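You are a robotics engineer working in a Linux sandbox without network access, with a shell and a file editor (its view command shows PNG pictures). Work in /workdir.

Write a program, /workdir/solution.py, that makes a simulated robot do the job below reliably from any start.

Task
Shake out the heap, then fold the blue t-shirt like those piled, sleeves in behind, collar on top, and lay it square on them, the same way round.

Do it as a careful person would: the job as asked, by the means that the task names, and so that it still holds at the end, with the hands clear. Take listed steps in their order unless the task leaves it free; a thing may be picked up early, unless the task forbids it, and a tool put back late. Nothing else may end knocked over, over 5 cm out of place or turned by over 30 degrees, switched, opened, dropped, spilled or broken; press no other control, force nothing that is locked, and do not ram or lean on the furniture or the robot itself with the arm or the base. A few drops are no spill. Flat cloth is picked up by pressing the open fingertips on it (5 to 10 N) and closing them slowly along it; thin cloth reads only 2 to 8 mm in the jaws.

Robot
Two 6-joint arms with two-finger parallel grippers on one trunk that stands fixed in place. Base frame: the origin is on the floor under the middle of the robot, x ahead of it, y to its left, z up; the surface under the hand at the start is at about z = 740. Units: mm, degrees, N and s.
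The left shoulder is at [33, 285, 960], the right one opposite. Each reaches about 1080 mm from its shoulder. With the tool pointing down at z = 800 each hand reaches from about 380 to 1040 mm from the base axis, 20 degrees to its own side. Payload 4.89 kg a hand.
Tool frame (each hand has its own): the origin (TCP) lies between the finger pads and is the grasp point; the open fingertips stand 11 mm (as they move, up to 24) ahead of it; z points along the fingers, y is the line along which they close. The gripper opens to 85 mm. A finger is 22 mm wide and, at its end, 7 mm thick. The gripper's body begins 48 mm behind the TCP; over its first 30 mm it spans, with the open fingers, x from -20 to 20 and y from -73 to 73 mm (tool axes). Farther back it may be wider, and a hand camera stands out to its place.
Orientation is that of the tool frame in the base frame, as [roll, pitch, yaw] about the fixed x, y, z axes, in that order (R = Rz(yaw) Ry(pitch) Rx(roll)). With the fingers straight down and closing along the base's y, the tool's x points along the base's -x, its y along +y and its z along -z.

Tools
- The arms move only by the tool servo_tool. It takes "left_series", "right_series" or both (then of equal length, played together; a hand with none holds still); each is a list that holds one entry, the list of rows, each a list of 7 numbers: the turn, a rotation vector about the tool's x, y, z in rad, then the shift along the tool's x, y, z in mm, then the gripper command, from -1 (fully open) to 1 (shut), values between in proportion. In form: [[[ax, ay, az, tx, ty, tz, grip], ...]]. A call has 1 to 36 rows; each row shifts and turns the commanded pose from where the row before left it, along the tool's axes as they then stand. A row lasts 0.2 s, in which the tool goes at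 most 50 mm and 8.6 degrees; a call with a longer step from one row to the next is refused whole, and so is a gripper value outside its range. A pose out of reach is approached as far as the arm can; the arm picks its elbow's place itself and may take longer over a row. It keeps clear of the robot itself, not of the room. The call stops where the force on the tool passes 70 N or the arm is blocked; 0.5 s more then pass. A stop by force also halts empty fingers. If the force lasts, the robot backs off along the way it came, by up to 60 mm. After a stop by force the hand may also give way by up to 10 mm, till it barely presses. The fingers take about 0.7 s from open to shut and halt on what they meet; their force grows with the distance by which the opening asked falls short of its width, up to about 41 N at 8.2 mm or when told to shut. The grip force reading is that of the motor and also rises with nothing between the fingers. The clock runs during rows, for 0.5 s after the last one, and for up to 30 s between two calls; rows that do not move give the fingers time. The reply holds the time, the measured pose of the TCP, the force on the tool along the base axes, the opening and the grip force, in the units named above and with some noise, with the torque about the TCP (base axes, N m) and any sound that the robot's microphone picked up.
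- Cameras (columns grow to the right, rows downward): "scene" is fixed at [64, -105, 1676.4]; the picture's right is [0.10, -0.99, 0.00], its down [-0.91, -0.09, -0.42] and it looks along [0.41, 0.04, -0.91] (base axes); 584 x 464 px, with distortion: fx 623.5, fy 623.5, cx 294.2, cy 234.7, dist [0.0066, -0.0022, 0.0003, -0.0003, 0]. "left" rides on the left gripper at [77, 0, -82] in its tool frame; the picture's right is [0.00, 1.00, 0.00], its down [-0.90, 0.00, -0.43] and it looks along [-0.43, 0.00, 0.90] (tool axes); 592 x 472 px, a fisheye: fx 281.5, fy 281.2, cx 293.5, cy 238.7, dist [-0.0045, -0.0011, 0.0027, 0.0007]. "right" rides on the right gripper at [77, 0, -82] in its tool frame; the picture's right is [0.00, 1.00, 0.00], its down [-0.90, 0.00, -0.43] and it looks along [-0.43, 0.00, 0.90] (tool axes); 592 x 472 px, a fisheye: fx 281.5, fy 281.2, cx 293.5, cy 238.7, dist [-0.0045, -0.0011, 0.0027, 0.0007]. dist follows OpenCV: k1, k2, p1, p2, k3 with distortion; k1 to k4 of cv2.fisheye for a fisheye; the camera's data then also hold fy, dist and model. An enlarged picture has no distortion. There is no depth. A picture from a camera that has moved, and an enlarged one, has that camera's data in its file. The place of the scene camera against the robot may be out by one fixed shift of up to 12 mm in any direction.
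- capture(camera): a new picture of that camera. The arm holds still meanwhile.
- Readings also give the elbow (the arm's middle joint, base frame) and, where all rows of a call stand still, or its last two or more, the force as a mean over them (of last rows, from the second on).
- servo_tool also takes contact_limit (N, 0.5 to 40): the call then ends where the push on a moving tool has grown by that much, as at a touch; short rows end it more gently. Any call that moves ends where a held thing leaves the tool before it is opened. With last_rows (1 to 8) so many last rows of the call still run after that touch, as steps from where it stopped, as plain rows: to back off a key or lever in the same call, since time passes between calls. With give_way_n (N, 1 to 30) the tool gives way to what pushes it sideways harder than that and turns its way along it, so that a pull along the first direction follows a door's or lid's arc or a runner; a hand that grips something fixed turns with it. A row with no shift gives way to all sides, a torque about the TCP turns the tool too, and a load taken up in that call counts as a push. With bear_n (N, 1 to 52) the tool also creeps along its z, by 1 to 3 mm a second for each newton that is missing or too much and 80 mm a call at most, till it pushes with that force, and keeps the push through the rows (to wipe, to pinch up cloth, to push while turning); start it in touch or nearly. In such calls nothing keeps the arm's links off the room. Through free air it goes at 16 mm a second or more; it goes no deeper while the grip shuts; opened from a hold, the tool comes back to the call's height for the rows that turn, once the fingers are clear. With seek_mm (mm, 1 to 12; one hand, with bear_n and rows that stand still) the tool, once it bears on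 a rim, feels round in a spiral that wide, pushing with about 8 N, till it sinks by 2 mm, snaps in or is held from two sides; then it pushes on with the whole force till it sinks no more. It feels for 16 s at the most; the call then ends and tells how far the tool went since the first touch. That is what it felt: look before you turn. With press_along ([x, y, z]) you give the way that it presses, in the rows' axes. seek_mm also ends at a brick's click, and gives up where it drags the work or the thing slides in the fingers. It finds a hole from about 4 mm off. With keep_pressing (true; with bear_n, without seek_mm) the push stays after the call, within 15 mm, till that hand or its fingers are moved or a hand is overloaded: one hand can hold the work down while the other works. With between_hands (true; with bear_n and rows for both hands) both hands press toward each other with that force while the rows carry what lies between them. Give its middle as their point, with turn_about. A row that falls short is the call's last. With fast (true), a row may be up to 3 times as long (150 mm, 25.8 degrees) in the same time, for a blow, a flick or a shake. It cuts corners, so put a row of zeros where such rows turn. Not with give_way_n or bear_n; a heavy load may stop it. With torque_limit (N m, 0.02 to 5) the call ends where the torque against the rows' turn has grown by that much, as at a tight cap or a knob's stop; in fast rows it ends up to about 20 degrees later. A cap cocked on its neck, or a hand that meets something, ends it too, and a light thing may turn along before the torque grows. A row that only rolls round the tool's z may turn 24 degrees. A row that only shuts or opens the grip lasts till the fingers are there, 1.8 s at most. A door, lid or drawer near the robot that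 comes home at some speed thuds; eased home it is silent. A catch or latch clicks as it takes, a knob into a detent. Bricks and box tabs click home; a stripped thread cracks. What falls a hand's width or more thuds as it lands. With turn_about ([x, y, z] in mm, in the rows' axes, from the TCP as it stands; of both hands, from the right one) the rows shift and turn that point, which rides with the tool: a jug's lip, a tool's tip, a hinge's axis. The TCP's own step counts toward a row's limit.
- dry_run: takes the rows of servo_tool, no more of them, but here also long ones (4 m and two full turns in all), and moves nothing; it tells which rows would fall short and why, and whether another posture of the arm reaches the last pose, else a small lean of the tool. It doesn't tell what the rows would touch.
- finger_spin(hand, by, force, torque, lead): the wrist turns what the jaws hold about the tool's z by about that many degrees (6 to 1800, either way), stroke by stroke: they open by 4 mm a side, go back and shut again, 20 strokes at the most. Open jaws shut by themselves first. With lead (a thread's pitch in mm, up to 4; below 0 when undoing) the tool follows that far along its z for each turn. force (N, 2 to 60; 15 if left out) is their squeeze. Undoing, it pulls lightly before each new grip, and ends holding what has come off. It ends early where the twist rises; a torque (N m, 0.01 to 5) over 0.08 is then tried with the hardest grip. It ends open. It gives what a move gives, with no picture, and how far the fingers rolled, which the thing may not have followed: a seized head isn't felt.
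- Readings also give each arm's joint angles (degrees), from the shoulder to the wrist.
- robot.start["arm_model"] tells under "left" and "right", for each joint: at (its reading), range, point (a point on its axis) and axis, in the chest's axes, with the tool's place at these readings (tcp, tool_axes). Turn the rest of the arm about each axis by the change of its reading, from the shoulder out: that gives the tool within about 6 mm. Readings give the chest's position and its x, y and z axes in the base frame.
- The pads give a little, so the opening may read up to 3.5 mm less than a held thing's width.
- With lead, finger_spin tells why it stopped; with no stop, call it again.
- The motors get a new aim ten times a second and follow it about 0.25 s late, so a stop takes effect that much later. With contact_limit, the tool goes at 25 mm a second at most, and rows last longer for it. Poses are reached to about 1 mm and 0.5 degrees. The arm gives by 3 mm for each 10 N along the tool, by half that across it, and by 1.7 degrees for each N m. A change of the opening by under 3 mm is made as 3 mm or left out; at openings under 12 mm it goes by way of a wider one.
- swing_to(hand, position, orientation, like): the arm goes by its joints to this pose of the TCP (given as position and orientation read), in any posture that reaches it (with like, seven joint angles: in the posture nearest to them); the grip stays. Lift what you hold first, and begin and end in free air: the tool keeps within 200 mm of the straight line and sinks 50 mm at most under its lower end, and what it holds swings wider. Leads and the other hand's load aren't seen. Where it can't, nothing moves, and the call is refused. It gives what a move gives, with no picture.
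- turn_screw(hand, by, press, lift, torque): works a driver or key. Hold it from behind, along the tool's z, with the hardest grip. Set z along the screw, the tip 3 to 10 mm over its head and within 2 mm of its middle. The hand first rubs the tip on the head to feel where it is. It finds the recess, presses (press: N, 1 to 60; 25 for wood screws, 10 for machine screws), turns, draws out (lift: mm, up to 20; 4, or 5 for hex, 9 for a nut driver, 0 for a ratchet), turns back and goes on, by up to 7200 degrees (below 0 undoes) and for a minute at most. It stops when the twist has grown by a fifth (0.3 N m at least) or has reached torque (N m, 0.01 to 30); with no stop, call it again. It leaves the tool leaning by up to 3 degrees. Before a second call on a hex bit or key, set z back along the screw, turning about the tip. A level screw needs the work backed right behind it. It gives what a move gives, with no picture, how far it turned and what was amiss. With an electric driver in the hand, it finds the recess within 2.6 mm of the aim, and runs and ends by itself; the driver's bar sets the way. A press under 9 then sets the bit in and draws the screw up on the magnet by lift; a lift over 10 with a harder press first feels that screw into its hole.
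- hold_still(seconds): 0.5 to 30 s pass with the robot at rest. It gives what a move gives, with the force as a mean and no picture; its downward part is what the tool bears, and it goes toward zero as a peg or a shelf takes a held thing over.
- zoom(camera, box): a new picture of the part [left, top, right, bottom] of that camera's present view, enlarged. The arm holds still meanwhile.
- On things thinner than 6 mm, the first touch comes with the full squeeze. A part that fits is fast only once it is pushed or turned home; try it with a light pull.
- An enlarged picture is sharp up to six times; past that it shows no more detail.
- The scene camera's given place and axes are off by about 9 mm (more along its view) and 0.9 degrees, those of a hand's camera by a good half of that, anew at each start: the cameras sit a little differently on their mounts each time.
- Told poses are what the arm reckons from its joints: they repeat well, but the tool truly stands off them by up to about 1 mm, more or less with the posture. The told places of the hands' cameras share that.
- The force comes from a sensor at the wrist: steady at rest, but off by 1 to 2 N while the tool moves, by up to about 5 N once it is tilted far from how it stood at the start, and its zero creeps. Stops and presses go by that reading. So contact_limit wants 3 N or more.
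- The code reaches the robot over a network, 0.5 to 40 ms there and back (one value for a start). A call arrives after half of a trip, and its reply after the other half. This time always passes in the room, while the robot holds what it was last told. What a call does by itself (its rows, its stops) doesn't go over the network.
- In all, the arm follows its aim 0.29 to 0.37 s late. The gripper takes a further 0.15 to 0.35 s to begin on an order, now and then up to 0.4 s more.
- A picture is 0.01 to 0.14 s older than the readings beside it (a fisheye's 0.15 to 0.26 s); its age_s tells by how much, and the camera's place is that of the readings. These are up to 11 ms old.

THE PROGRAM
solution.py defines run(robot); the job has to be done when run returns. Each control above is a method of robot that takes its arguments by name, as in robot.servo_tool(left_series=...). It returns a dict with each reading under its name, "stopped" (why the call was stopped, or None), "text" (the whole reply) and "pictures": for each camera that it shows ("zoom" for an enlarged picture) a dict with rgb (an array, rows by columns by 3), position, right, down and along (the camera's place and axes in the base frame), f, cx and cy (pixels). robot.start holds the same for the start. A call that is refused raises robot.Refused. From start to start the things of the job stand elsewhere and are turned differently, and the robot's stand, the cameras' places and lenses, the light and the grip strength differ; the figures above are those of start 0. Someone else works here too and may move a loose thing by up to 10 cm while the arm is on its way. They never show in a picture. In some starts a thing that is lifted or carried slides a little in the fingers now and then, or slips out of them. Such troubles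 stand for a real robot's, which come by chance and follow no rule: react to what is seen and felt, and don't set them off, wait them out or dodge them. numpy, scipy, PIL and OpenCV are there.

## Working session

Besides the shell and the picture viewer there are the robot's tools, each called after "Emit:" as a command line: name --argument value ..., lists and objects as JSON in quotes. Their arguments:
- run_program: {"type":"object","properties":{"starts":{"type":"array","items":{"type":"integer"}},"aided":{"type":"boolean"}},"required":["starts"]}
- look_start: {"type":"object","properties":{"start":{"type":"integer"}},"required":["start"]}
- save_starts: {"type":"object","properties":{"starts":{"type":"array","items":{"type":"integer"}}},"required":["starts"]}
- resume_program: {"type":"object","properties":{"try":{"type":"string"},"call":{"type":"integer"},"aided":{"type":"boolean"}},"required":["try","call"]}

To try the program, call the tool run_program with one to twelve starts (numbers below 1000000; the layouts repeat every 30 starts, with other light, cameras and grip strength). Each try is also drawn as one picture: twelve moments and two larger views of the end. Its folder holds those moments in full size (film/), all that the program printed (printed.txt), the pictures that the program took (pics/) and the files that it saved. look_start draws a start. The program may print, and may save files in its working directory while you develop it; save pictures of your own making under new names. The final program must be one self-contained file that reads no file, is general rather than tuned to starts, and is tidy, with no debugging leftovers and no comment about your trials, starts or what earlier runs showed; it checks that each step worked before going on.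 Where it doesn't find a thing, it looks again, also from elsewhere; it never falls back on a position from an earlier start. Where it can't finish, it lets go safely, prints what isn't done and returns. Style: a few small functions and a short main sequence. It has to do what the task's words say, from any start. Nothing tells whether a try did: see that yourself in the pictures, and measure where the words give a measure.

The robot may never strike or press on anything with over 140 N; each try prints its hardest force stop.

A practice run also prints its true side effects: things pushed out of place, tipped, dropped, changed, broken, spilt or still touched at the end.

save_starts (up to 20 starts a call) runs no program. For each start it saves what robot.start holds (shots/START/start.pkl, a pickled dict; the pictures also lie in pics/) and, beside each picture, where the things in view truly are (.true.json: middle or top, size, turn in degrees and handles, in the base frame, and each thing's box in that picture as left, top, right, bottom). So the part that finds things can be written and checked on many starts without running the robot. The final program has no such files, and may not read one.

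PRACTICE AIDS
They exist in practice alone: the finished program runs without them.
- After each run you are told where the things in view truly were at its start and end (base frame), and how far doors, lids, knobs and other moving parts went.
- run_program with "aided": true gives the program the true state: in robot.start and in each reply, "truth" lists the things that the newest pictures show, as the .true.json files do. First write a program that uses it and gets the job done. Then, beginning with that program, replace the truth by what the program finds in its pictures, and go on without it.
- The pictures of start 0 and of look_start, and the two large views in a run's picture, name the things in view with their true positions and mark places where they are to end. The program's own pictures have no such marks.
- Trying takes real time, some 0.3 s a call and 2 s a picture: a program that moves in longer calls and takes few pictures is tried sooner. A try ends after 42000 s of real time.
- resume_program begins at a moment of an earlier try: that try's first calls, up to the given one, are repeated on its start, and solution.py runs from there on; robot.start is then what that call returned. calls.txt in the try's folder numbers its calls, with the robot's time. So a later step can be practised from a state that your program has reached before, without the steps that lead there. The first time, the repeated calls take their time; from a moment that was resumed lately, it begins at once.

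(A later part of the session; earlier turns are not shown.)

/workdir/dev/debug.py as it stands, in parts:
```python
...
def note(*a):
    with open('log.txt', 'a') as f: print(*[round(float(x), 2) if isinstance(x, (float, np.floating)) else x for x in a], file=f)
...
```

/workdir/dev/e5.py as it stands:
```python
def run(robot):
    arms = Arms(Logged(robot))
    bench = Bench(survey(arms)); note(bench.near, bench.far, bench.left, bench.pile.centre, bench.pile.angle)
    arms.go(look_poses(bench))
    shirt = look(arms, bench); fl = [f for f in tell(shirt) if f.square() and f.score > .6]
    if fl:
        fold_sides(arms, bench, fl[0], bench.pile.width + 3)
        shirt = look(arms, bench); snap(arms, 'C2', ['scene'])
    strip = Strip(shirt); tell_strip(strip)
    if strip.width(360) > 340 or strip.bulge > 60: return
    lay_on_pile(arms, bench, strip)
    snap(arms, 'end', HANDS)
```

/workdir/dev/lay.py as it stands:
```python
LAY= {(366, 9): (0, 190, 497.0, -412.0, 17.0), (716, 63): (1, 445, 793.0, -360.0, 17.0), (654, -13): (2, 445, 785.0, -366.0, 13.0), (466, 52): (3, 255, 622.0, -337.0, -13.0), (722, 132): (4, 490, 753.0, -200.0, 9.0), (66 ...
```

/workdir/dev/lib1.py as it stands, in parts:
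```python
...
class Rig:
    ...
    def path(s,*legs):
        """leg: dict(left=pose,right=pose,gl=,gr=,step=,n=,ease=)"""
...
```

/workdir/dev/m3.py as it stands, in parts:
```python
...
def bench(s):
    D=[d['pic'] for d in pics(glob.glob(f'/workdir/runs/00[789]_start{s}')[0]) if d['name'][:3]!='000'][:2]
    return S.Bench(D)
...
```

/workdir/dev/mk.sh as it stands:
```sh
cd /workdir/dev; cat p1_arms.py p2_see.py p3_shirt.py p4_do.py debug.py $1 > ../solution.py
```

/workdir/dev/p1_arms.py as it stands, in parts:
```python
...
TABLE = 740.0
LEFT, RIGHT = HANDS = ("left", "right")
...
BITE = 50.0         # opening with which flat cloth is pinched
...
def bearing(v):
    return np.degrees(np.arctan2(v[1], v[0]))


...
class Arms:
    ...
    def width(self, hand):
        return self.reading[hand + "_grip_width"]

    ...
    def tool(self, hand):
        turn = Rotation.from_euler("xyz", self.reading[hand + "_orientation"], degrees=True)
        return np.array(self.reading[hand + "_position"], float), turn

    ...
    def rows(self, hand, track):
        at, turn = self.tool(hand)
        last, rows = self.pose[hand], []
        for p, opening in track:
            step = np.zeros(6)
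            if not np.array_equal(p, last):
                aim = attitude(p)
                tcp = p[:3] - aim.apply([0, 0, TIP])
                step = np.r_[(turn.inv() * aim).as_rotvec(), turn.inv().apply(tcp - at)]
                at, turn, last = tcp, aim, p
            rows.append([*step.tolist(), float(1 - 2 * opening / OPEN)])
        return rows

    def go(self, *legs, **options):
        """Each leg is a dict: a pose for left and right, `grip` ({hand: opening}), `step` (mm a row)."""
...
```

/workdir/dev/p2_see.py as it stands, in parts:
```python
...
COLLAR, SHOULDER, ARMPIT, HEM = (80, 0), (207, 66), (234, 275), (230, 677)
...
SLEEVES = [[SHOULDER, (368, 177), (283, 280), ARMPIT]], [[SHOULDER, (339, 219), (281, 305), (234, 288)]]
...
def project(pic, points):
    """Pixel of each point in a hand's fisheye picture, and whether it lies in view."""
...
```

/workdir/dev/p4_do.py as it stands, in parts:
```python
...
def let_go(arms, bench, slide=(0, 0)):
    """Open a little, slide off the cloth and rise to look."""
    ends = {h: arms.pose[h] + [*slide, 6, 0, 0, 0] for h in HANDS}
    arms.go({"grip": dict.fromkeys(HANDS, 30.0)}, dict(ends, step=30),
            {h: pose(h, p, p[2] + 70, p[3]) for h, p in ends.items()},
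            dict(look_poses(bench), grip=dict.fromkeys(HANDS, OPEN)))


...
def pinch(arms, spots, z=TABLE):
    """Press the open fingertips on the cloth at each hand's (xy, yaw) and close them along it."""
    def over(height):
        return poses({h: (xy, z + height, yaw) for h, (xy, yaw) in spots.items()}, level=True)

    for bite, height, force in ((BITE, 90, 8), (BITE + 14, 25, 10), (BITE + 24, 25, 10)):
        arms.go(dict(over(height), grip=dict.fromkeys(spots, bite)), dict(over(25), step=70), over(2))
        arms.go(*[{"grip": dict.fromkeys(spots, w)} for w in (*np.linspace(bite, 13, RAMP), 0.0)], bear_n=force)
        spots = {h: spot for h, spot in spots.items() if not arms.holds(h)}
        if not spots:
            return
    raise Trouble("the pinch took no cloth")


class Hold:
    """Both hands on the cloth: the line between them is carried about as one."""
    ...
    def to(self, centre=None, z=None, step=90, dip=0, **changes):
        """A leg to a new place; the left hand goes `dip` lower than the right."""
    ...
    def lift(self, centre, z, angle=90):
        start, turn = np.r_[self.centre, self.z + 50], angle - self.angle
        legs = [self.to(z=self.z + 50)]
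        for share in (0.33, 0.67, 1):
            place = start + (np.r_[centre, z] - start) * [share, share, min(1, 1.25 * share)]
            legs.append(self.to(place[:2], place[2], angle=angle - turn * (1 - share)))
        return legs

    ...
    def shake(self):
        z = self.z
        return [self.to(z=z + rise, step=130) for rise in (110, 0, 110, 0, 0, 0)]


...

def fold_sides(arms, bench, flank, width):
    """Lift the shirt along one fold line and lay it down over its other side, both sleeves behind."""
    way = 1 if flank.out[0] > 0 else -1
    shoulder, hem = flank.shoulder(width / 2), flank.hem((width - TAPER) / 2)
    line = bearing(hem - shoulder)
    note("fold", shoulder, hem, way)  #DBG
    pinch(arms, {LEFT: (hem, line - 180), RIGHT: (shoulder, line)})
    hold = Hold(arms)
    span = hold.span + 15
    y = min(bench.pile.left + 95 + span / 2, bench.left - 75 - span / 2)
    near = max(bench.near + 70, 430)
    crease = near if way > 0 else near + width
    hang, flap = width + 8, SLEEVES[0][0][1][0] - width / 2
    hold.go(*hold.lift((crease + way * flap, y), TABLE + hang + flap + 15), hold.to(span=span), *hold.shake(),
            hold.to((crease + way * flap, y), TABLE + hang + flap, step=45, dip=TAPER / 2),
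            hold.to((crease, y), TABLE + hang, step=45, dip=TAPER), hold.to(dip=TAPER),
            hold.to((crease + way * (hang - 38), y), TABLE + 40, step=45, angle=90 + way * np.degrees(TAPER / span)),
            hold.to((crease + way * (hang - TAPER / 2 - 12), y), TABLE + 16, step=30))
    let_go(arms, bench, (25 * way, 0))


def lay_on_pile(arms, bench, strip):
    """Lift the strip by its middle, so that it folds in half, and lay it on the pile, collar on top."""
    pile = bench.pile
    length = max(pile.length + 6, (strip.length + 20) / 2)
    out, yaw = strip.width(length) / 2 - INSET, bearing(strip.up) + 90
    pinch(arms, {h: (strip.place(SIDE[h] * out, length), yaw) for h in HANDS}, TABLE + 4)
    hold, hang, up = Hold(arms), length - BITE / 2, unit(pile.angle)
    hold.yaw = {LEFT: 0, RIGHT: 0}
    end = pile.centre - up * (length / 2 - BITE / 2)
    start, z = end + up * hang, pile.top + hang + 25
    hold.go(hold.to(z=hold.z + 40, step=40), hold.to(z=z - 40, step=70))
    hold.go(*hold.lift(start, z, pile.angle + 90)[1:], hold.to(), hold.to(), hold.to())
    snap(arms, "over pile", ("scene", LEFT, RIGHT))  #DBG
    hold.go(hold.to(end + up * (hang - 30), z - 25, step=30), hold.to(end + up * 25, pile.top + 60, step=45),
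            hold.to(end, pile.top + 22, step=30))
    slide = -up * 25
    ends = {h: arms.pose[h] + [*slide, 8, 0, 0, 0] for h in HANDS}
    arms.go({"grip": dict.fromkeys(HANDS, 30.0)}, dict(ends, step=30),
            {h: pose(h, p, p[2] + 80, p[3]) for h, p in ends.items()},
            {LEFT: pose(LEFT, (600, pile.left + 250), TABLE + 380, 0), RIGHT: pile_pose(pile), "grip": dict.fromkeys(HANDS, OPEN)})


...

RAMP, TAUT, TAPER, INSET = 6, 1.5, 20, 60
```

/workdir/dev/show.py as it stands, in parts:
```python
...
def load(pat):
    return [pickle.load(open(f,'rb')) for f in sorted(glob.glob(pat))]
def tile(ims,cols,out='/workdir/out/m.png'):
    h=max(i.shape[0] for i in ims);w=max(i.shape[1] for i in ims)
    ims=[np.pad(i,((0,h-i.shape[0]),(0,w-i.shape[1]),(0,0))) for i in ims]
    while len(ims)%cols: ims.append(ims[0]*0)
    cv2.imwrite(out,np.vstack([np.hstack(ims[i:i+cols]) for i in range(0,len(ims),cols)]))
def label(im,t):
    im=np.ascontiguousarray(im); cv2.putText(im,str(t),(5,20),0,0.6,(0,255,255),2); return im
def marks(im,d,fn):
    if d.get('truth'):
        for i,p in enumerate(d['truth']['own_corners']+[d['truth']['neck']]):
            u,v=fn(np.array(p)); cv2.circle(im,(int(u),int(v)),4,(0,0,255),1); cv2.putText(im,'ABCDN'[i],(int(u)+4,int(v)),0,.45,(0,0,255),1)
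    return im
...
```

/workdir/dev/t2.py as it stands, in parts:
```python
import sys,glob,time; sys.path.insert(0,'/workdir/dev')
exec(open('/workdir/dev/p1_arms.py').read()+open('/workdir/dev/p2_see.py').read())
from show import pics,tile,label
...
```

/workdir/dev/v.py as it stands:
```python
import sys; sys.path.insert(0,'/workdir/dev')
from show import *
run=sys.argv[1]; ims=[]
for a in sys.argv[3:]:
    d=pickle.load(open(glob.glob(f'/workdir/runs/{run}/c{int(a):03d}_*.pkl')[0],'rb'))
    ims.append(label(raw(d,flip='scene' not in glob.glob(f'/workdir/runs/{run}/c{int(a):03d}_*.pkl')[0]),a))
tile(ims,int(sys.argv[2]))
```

View /workdir/out/m.png

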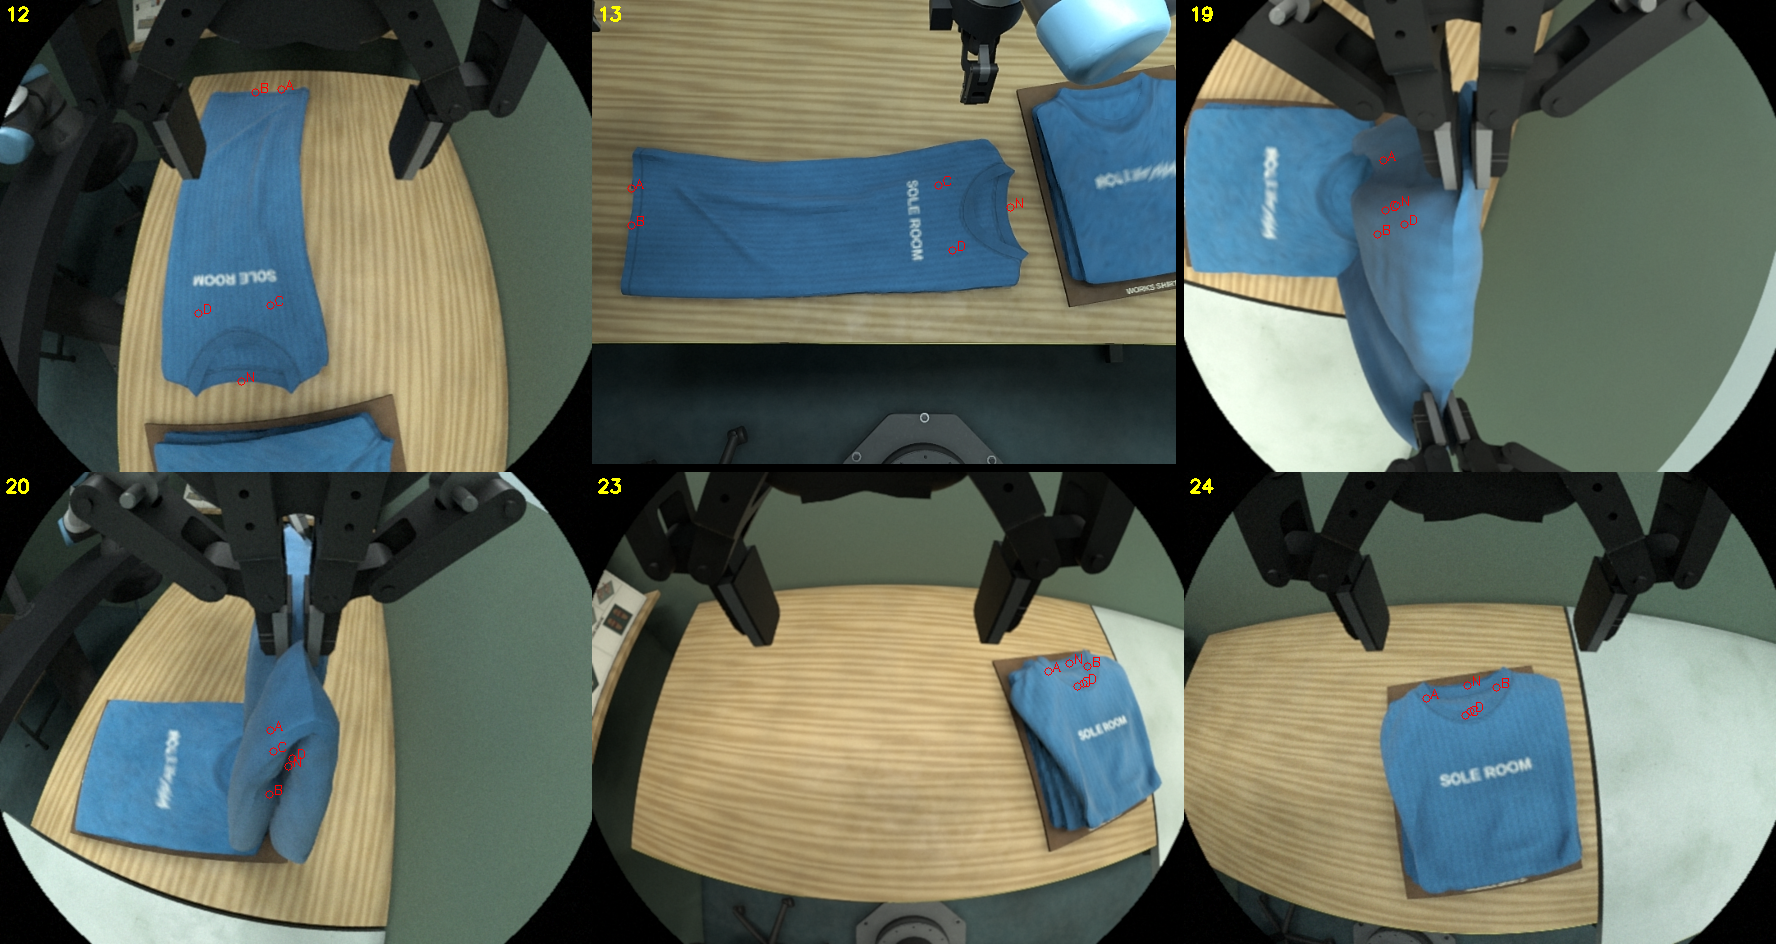

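```bash
cd /workdir; cat > dev/fv.py <<'E'
# final view: packet in the pile's true frame.  fv.py run:n ...
import sys; sys.path.insert(0,'/workdir/dev')
from show import *
from lay import LAY
L={v[0]:v for v in LAY.values()}
def final(run,n,z=795,res=1.,pile=None):
    d=pickle.load(open(glob.glob(f'/workdir/runs/{run}/c{int(n):03d}_*.pkl')[0],'rb'))
    _,_,px,py,ang=L[int(run.split('start')[1])%30]
    if pile: px,py,ang=pile
    a=np.radians(ang); up=np.array([np.cos(a),np.sin(a)]); lf=np.array([-up[1],up[0]])
    U,V=np.meshgrid(np.arange(230,-230,-res),np.arange(200,-200,-res),indexing='ij')
    P=np.dstack([px+U*up[0]+V*lf[0],py+U*up[1]+V*lf[1],0*U+z])
    u,v,_=project(d['pic'],P)
    im=cv2.remap(d['pic']['rgb'][:,:,::-1].copy(),u.astype('f4'),v.astype('f4'),cv2.INTER_CUBIC)
    f=lambda a,b:(int((200-b)/res),int((230-a)/res))
    cv2.rectangle(im,f(186,143),f(-186,-143),(0,255,255),1)
    fn=lambda p:f((p[:2]-[px,py])@up,(p[:2]-[px,py])@lf)
    return label(marks(im,d,fn),run+':'+str(n))
if __name__=='__main__':
    tile([final(*a.split(':')[:2],*map(float,a.split(':')[2:])) for a in sys.argv[1:]],min(4,len(sys.argv)-1))
E
python dev/fv.py 013_start5:3:781 013_start5:24 012_start5:43; python - <<'E'
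import pickle,json
t=pickle.load(open('/workdir/runs/013_start5/truth.pkl','rb')) if __import__('os').path.exists('/workdir/runs/013_start5/truth.pkl') else None
print(t)
d=pickle.load(open('/workdir/runs/013_start5/c024_right.pkl','rb')); print(d['truth'])
print([x for x in json.load(open('/workdir/shots/5/pics/000_scene.true.json'))['things'] if 'folded' in x['name'] or 'board' in x['name']])
E
```

```text
None
{'name': 'blue works t-shirt', 'centre': [669.0, -330.0, 799.0], 'corners': [[488.0, -249.0, 813.0], [539.0, -476.0, 803.0], [842.0, -465.0, 792.0], [772.0, -150.0, 778.0]], 'top_z': 830.0, 'own_corners': [[801.0, -229.0, 797.0], [824.0, -351.0, 792.0], [771.0, -298.0, 793.0], [772.0, -306.0, 807.0]], 'lies_open': 0.28, 'neck': [831.0, -300.0, 789.0]}
[{'name': 'folded blue t-shirt', 'centre': [685.0, -319.0, 777.0], 'size': [286.0, 372.0, 20.0], 'yaw': -79.0, 'tilt': 0, 'foot_top_z': [768.0, 787.0], 'box': [444, 72, 593, 284]}, {'name': 'folded blue t-shirt', 'centre': [698.0, -305.0, 757.0], 'size': [286.0, 372.0, 20.0], 'yaw': -81.0, 'tilt': 0, 'foot_top_z': [744.0, 770.0], 'box': [440, 88, 493, 281]}, {'name': 'shirt board', 'centre': [680.0, -316.0, 744.0], 'size': [300.0, 405.0, 8.0], 'yaw': -80.0, 'tilt': 0, 'foot_top_z': [740.0, 748.0], 'box': [424, 65, 593, 307]}]
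```

View /workdir/out/m.png

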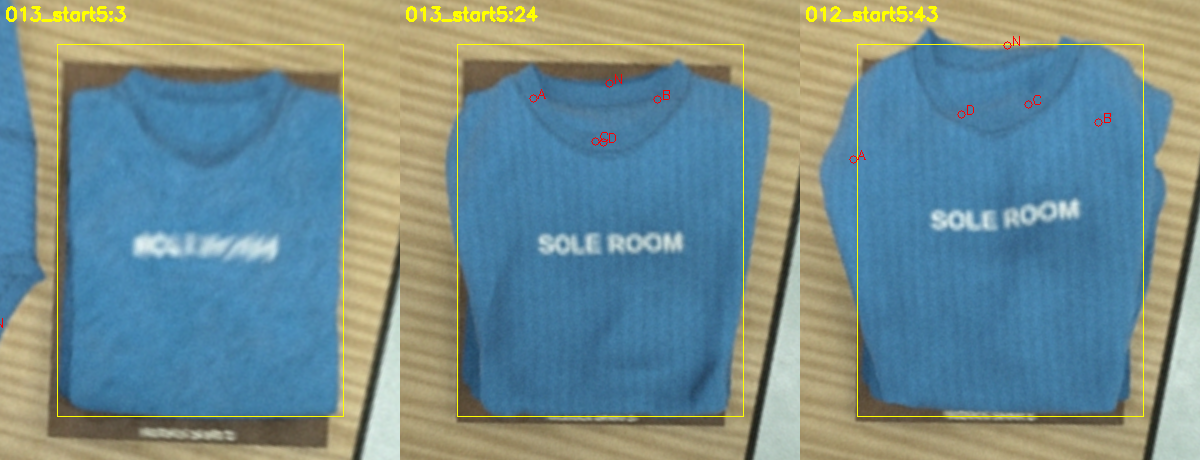

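```bash
cd /workdir; python - <<'E'
s=open('dev/p4_do.py').read()
s=s.replace('''        arms.go(*[{"grip": dict.fromkeys(spots, w)} for w in (*np.linspace(bite, 13, RAMP), 0.0)], bear_n=force)
''','''        widths = [bite] * 5 + [*np.linspace(bite, 13, 10)] + [0.0] * 4
        arms.go(*[dict(over(2 - 0.03 * k), grip=dict.fromkeys(spots, w)) for k, w in enumerate(widths, 1)], bear_n=force)
''')
a=s.index("def fold_sides"); b=s.index("def lay_on_pile")
s=s[:a]+'''def fold_sides(arms, bench, flank, width):
    """Lift the shirt along one fold line and lay it down over its other side, both sleeves behind."""
    way = 1 if flank.out[0] > 0 else -1
    shoulder, hem = flank.shoulder(width / 2), flank.hem(width / 2 - 4)
    line = bearing(hem - shoulder)
    note("fold", shoulder, hem, way)  #DBG
    pinch(arms, {LEFT: (hem, line - 180), RIGHT: (shoulder, line)})
    hold = Hold(arms)
    span = hold.span + 48
    y = min(bench.pile.left + 85 + span / 2, bench.left - 75 - span / 2)
    near = max(bench.near + 70, 430)
    crease = near if way > 0 else near + width
    hang, flap = width + 4, SLEEVES[0][0][1][0] - width / 2
    hold.go(*hold.lift((crease + way * flap, y), TABLE + hang + flap + 15), hold.to(span=span), *hold.shake(),
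            hold.to((crease, y), TABLE + hang, step=45), hold.to(),
            hold.to((crease + way * (hang - 30), y), TABLE + 40, step=45),
            hold.to((crease + way * (hang - 4), y), TABLE + 16, step=30))
    let_go(arms, bench, (25 * way, 0))


'''+s[b:]
s=s.replace("length = max(pile.length + 6,","length = max(pile.length + 14,")
s=s.replace("out, yaw = strip.width(length) / 2 - INSET, bearing","out, yaw = max(strip.width(length) - ARMPIT[0] + 19, 62), bearing")
s=s.replace("end = pile.centre - up * (length / 2 - BITE / 2)","end = pile.centre - up * (pile.length / 2 - BITE / 2)")
s=s.replace("RAMP, TAUT, TAPER, INSET = 6, 1.5, 20, 60","TAUT = 1.5")
open('dev/p4_do.py','w').write(s)
s=open('dev/p1_arms.py').read()
s=s.replace('''        at, turn = self.tool(hand)
        last, rows''','''        at, turn = self.tool(hand)
        last, rows''')
open('dev/p1_arms.py','w').write(s)
E
sh dev/mk.sh e5.py; python dev/m3.py 5 4 15 2>&1 | tail
```

```text
== 5 390.0 1102.0 674.0 -146
   !!! ['lay_on_pile'] {'near': (2, (np.float64(9.712584945176076), 6, 4))}
   !!! ['lay_on_pile'] {'near': (2, (np.float64(-9.953622647023849), 6, 4))}
== 4 496.0 1188.0 748.0 -37
   !!! ['lay_on_pile'] {'near': (2, (np.float64(-9.963447804625204), 6, 4))}
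== 15 238.0 890.0 470.0 -375
   !!! ['lay_on_pile'] {'near': (0, (np.float64(7.6860696461840945), 6, 4))}
   !!! ['lay_on_pile'] {'near': (2, (np.float64(11.35798688948367), 6, 2))}
```

Emit:
resume_program --try "012_start5" --call 46 --aided true

```text
start 5: the program ran to its end; ended at 124 s after 24 calls; force stops 0; side effects: none; picture: runs/014_start5/film.png
truly, at the start (base frame, mm): blue works t-shirt middle [662.0, 38.0, 786.0], its own corners (two of the hem, then the upper outer ends) [[756.0, -13.0, 742.0], [726.0, 8.0, 741.0], [762.0, 69.0, 770.0], [760.0, 55.0, 744.0]], the middle of its top edge [606.0, 65.0, 819.0], 12% lying open; folded blue t-shirt middle [685.0, -319.0, 777.0], turned -79.0 degrees; folded blue t-shirt middle [698.0, -305.0, 757.0], turned -81.0 degrees; shirt board middle [680.0, -316.0, 744.0], turned -80.0 degrees
truly, at the end (base frame, mm): blue works t-shirt middle [676.0, -323.0, 801.0], its own corners (two of the hem, then the upper outer ends) [[800.0, -223.0, 789.0], [803.0, -361.0, 795.0], [757.0, -298.0, 792.0], [770.0, -308.0, 810.0]], the middle of its top edge [839.0, -270.0, 790.0], 29% lying open; folded blue t-shirt middle [685.0, -319.0, 777.0], turned -79.0 degrees; folded blue t-shirt middle [698.0, -305.0, 757.0], turned -81.0 degrees; shirt board middle [680.0, -316.0, 744.0], turned -80.0 degrees
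```

```bash
cd /workdir; d=$(ls -d runs/* | tail -1); echo $d; cat $d/log.txt | cut -c1-220 | tail -n +8
```

```text
runs/014_start5
flank 1 score 0.94 share 0.93 [ 542.4 -149.2] 260.07 corner 1.0 True letters 2660.0
flank -1 score 0.5 share 0.63 [ 630.1 -172.7] 267.44 corner 1.0 True letters 2276.0
fold [ 690.9 -119.4] [791.4 459.6] 1
#7 rows 6 t=78.7 (+2.5) real 13 |l [792 460 766] F[-0.1 -0.2  0.4] w50.0 |r [ 692 -117  765] F[ 0.5 -0.5  1.1] w50.3 
#8 rows 19 bear t=89.9 (+11.2) real 358 |l [792 460 766] F[-0.3 -0.6  8. ] w6.1 |r [ 692 -119  766] F[1.3 0.1 8. ] w4.1 
#9 rows 34 t=97.3 (+7.4) real 270 |l [748 575 777] F[-1.  -1.4  0.8] w5.1 |r [748 -60 776] F[-0.3  1.6  0.9] w4.1 
#10 rows 6 t=100.3 (+3.0) real 46 |l [ 711  467 1104] F[-0.1 -0.6  0.7] w85.3 |r [ 712   25 1103] F[0.4 0.1 0.4] w85.3 
#11 cap left
#12 cap right [[704, 586, 742], [580, 574, 742], [679, 53, 741], [567, 45, 748]] [636.0, -87.0, 742.0] 0.55
snap C2
#13 cap scene
strip [ 620.4 -100.6] -91.06 len 683.61 w 273.97 287.54 300.7 bulge 8.46 5.31 letters 2760.0 off 4.06
#14 rows 7 t=102.5 (+2.2) real 11 |l [704 259 770] F[-0.2  0.3  0.8] w50.3 |r [550 265 771] F[0.7 0.5 0.5] w50.3 
#15 rows 19 bear t=112.5 (+10.0) real 366 |l [705 261 769] F[-0.3 -1.1  8.4] w7.5 |r [552 264 769] F[0.9 1.5 8.3] w8.2 
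#16 rows 6 t=114.3 (+1.8) real 71 |l [ 704  259 1128] F[-0.3  0.3  0.3] w7.5 |r [ 550  263 1126] F[ 0.6  0.8 -1.7] w7.5 
#17 rows 12 t=117.3 (+3.0) real 109 |l [ 834 -198 1161] F[-3.2 -1.3  0.7] w6.8 |r [ 871 -355 1172] F[ 0.4  0.8 -0.7] w6.8 
snap over pile
#18 cap scene
#19 cap left
#20 cap right [[822, -238, 829], [853, -343, 846], [858, -286, 898], [883, -280, 910]] [848.0, -273.0, 819.0] 0.08
#21 rows 13 t=120.5 (+3.2) real 112 |l [ 519 -268  831] F[-0.4 -0.6  0.8] w6.5 |r [ 547 -420  831] F[0.9 0.4 0.9] w6.8 
#22 rows 9 t=123.5 (+3.0) real 64 |l [ 600  104 1144] F[-0.3 -0.2  0.8] w85.3 |r [ 670 -314 1143] F[-0.5 -0.5  0.3] w85.3 
snap end
#23 cap left
#24 cap right [[800, -223, 789], [803, -361, 795], [757, -298, 792], [770, -308, 810]] [839.0, -270.0, 790.0] 0.29
```

```bash
cd /workdir; python dev/fv.py 014_start5:24:800; cp out/m.png out/a.png; python dev/v.py 014_start5 3 13 20 23; python - <<'E'
import cv2,numpy as np
a=cv2.imread('/workdir/out/a.png');b=cv2.imread('/workdir/out/m.png')
a=np.pad(a,((0,b.shape[0]-a.shape[0]),(0,0),(0,0))); cv2.imwrite('/workdir/out/m.png',np.hstack([b,a]))
E
```

```text
(no output)
```

View /workdir/out/m.png

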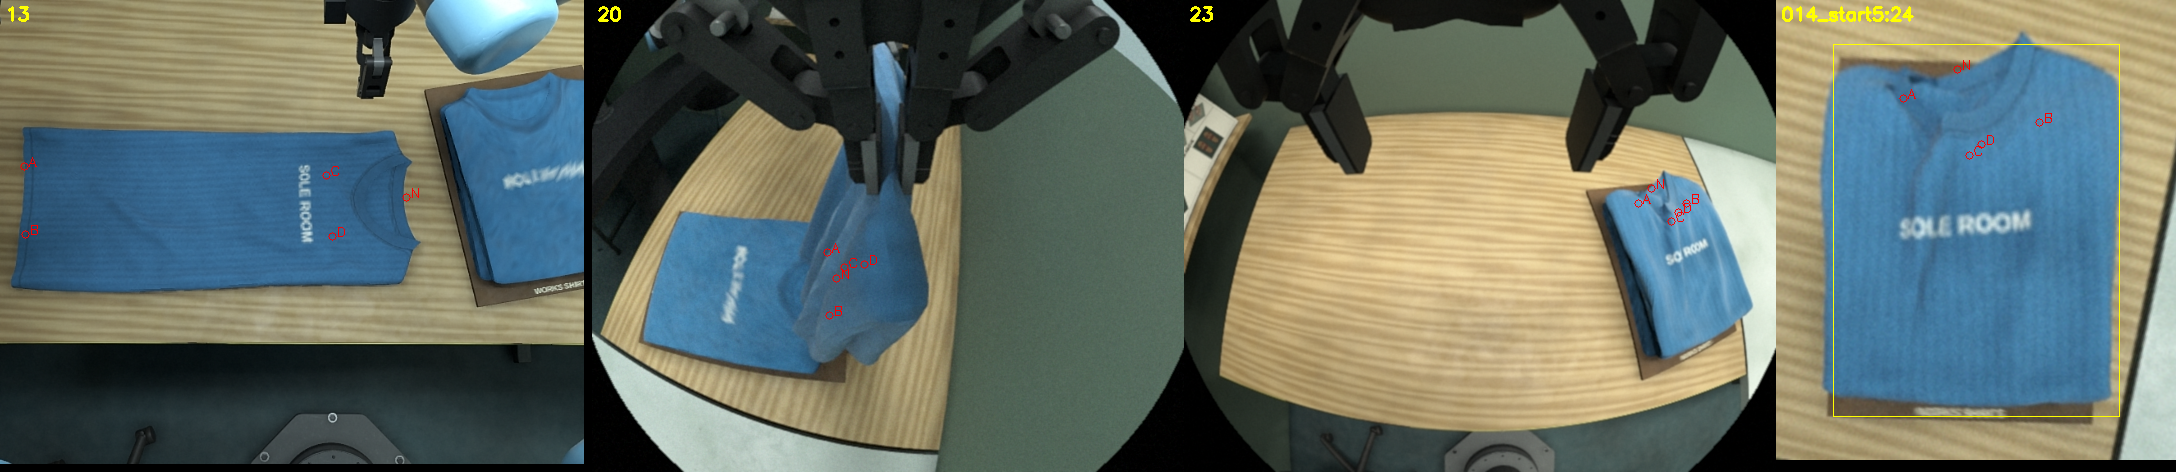

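```bash
cd /workdir; cat dev/e3.py; python - <<'E'
import sys; sys.path.insert(0,'dev')
from show import *
ims=[]
for r in sorted(glob.glob('runs/006_start*'),key=lambda s:int(s.split('start')[1])):
    f=sorted(glob.glob(r+'/film/*.png'))[-1]; im=cv2.imread(f); ims.append(label(cv2.resize(im,(400,318)),r[5:]))
tile(ims,4)
E
```

```text
def run(robot):
    g=Rig(robot); L,R=HANDS; T=[]
    log('begin',time.time())
    def cap(h,tag):
        r=robot.capture(camera=h); T.append((tag,h,r.get('truth')))
    g.go(dict(left=H(L,[600,260],1230,0),right=H(R,[600,-260],1230,0)))
    cap(L,'a'); cap(R,'a')
    g.go(dict(left=P([520,330],1250,60,25,-20),right=H(R,[680,-330],1150,0)))
    cap(L,'b'); cap(R,'b')
    g.go(dict(left=P([760,330],1200,50,20,-40),right=H(R,[520,-330],1150,60)))
    cap(L,'c'); cap(R,'c')
    pickle.dump(T,open('truth.pkl','wb')); log('end',time.time())
```

View /workdir/out/m.png

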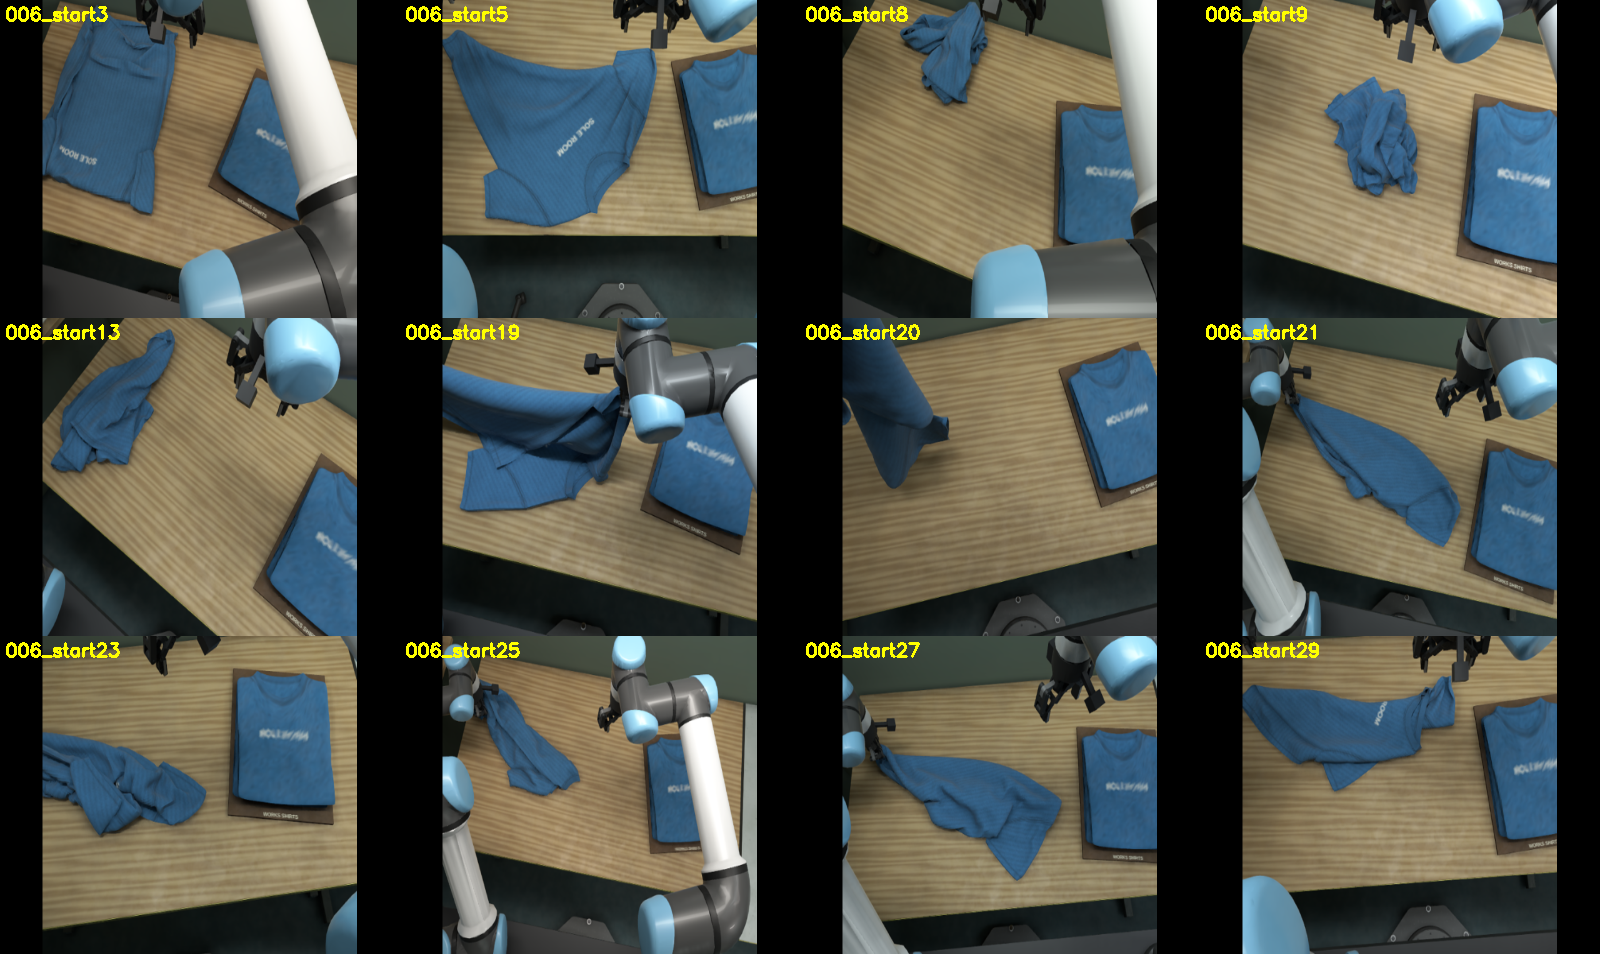

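```bash
cd /workdir; cat dev/e2.py; for s in 8 9 13 23 29; do echo == $s; cut -c1-170 runs/006_start$s/log.txt | grep -v "cap " | head -22; done
```

```text
def layout(g):
    c=g.truth['centre']
    k=min(LAY,key=lambda k:np.hypot(k[0]-c[0],k[1]-c[1])); return LAY[k]
def corners(g): return np.array(g.truth['own_corners'])
def survey(g,tag,hands=HANDS):
    for h in hands: g.cap(h,tag)
    g.cap('scene',tag)
def air_grab(g,h,idx,tag,dz=22,lean=65):
    g.cap(h,tag+'1'); g.cap('scene',tag+'1')
    c=corners(g); idx=int(np.argmin(c[:,2])) if idx is None else idx
    hd=plane(h,c[idx])
    g.go({h:H(h,c[idx,:2]-90*unit(hd),c[idx,2]+dz+10,lean=lean),'ease':.5},tag='near')
    g.cap(h,tag+'2'); c=corners(g)
    return idx,H(h,c[idx,:2]+5*unit(hd),c[idx,2]+dz,lean=lean)
def run(robot):
    g=Rig(robot); L,R=HANDS
    s,near,px,py,pa=layout(g)
    V={3:'hem',13:'hem',8:'hem',20:'hem',9:'diag',19:'diag',29:'diag',5:'diag',23:'drag',25:'drag',21:'drag',27:'drag'}.get(s,'hem')
    print('start',s,V)
    yp=py+190  # left edge of the pile
    c=np.array(g.truth['centre'])
    st=np.array([650,min(yp+280,190)])
    hr,hl=plane('right',st),plane('left',st)
    viewl=H(L,st-150*unit(hl),930,lean=55)
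    g.go(dict(right=H(R,c,1000),left=H(L,[520,450],1100)),dict(right=H(R,c,910)),tag='over')
    g.go(dict(right=H(R,c,835),step=45),dict(gr=1.),
         dict(right=H(R,(st+c[:2])/2,1200,lean=25),left=H(L,[520,400],1000,lean=25)),dict(right=H(R,st,1460,lean=65),left=viewl,ease=.3),tag='lift')
    ia,ga=air_grab(g,'left',None,'hangP')
    d=unit(90)
    top=H(L,st,1740,lean=95,roll=-165)
    g.go(dict(left=ga,step=45),dict(gl=1.),
         dict(left=H(L,st+190*d,1330,lean=65,roll=-80),right=H(R,st-190*d,1330,lean=30),ease=.5),
         dict(left=H(L,st+170*d,1420,lean=70,roll=-100),right=H(R,st-210*d,1230,lean=10),gr=-1.,n=3),
         dict(left=H(L,st+150*d,1480,lean=75,roll=-120),right=H(R,st-230*d,1200,lean=10),n=2),
         dict(left=top,right=H(R,st-260*unit(hr),1230 if V!='diag' else 950,lean=65),ease=.5),tag='swap')
    g.cap('right','hangA0')
    lo=top.copy(); lo[2]-=110
    g.go(dict(left=lo,n=1),dict(left=top,n=1),dict(left=lo,n=1),dict(left=top,n=1),dict(left=top+[0,0,.5,0,0,0],n=3),tag='shake')
    if V=='drag':
        g.cap('right','hangA1'); g.cap('scene','hangA1')
        a=np.array([near+170,yp+120]); b=np.array([near+450,yp+680])
        g.go(dict(left=H(L,a,1560,lean=60,roll=-165),right=H(R,[520,yp-150],1200,0),ease=.5),
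             dict(left=H(L,a+.2*(b-a),1380,lean=35,roll=-150)),
             dict(left=H(L,b,800,roll=-90),right=H(R,[near+330,yp+100],1130,30)),tag='drag')
        survey(g,'dragged')
        g.cap(R,'dragged',[130,20,460,300])
        return
    if V=='hem':
        ib,gb=air_grab(g,'right',1-ia,'hangA',dz=12)
    else:
        ib,gb=air_grab(g,'right',None,'hangA')
    D=top[2]-gb[2]-15; print('span',D)
    yc=max(yp+400,yp+20+D/2) if V=='diag' else yp+390
    def both(x,z,D=D):
        l,r=np.array([x,yc+D/2]),np.array([x,yc-D/2])
        return dict(left=H(L,l,z,90,lean=np.interp(z,[900,1500],[0,45])),right=H(R,r,z,-90,lean=np.interp(z,[900,1500],[0,45])))
    Z=1500 if V=='hem' else 1330
    x0=600
    g.go(dict(right=gb,step=45),dict(gr=1.),dict(**both(x0,Z,D-60),ease=.5),dict(**both(x0,Z),n=2),tag='spread')
    survey(g,'spread')
    g.go(dict(**both(x0+40,Z-100),n=1),dict(**both(x0,Z),n=1),dict(**both(x0+40,Z-100),n=1),dict(**both(x0,Z),n=1),dict(**both(x0,Z+1),n=2),tag='shake')
    survey(g,'shaken')
    hang=700 if V=='hem' else 520
    xe=min(near+hang-30,60+np.sqrt(985**2-(yc-D/2+420)**2))
    xs=max(xe-hang+40,400)
    g.go(dict(**both(xs,740+hang-10),ease=.3),dict(**both((xs+xe)/2,740+hang/2+20)),dict(**both(xe-60,840)),dict(**both(xe,772),step=40),
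         dict(gl=-.3,gr=-.3),dict(**both(xe,850),gl=-1.,gr=-1.),dict(left=H(L,[near+380,yc+200],1130,0),right=H(R,[near+330,yc-260],1130,0)),tag='lay')
    survey(g,'laid')
    for h in HANDS: g.cap(h,'laid',[130,20,460,300])
== 8
== 9
== 13
== 23
== 29cut: runs/006_start8/log.txt: No such file or directory
cut: runs/006_start9/log.txt: No such file or directory
cut: runs/006_start13/log.txt: No such file or directory
cut: runs/006_start23/log.txt: No such file or directory
cut: runs/006_start29/log.txt: No such file or directory
```

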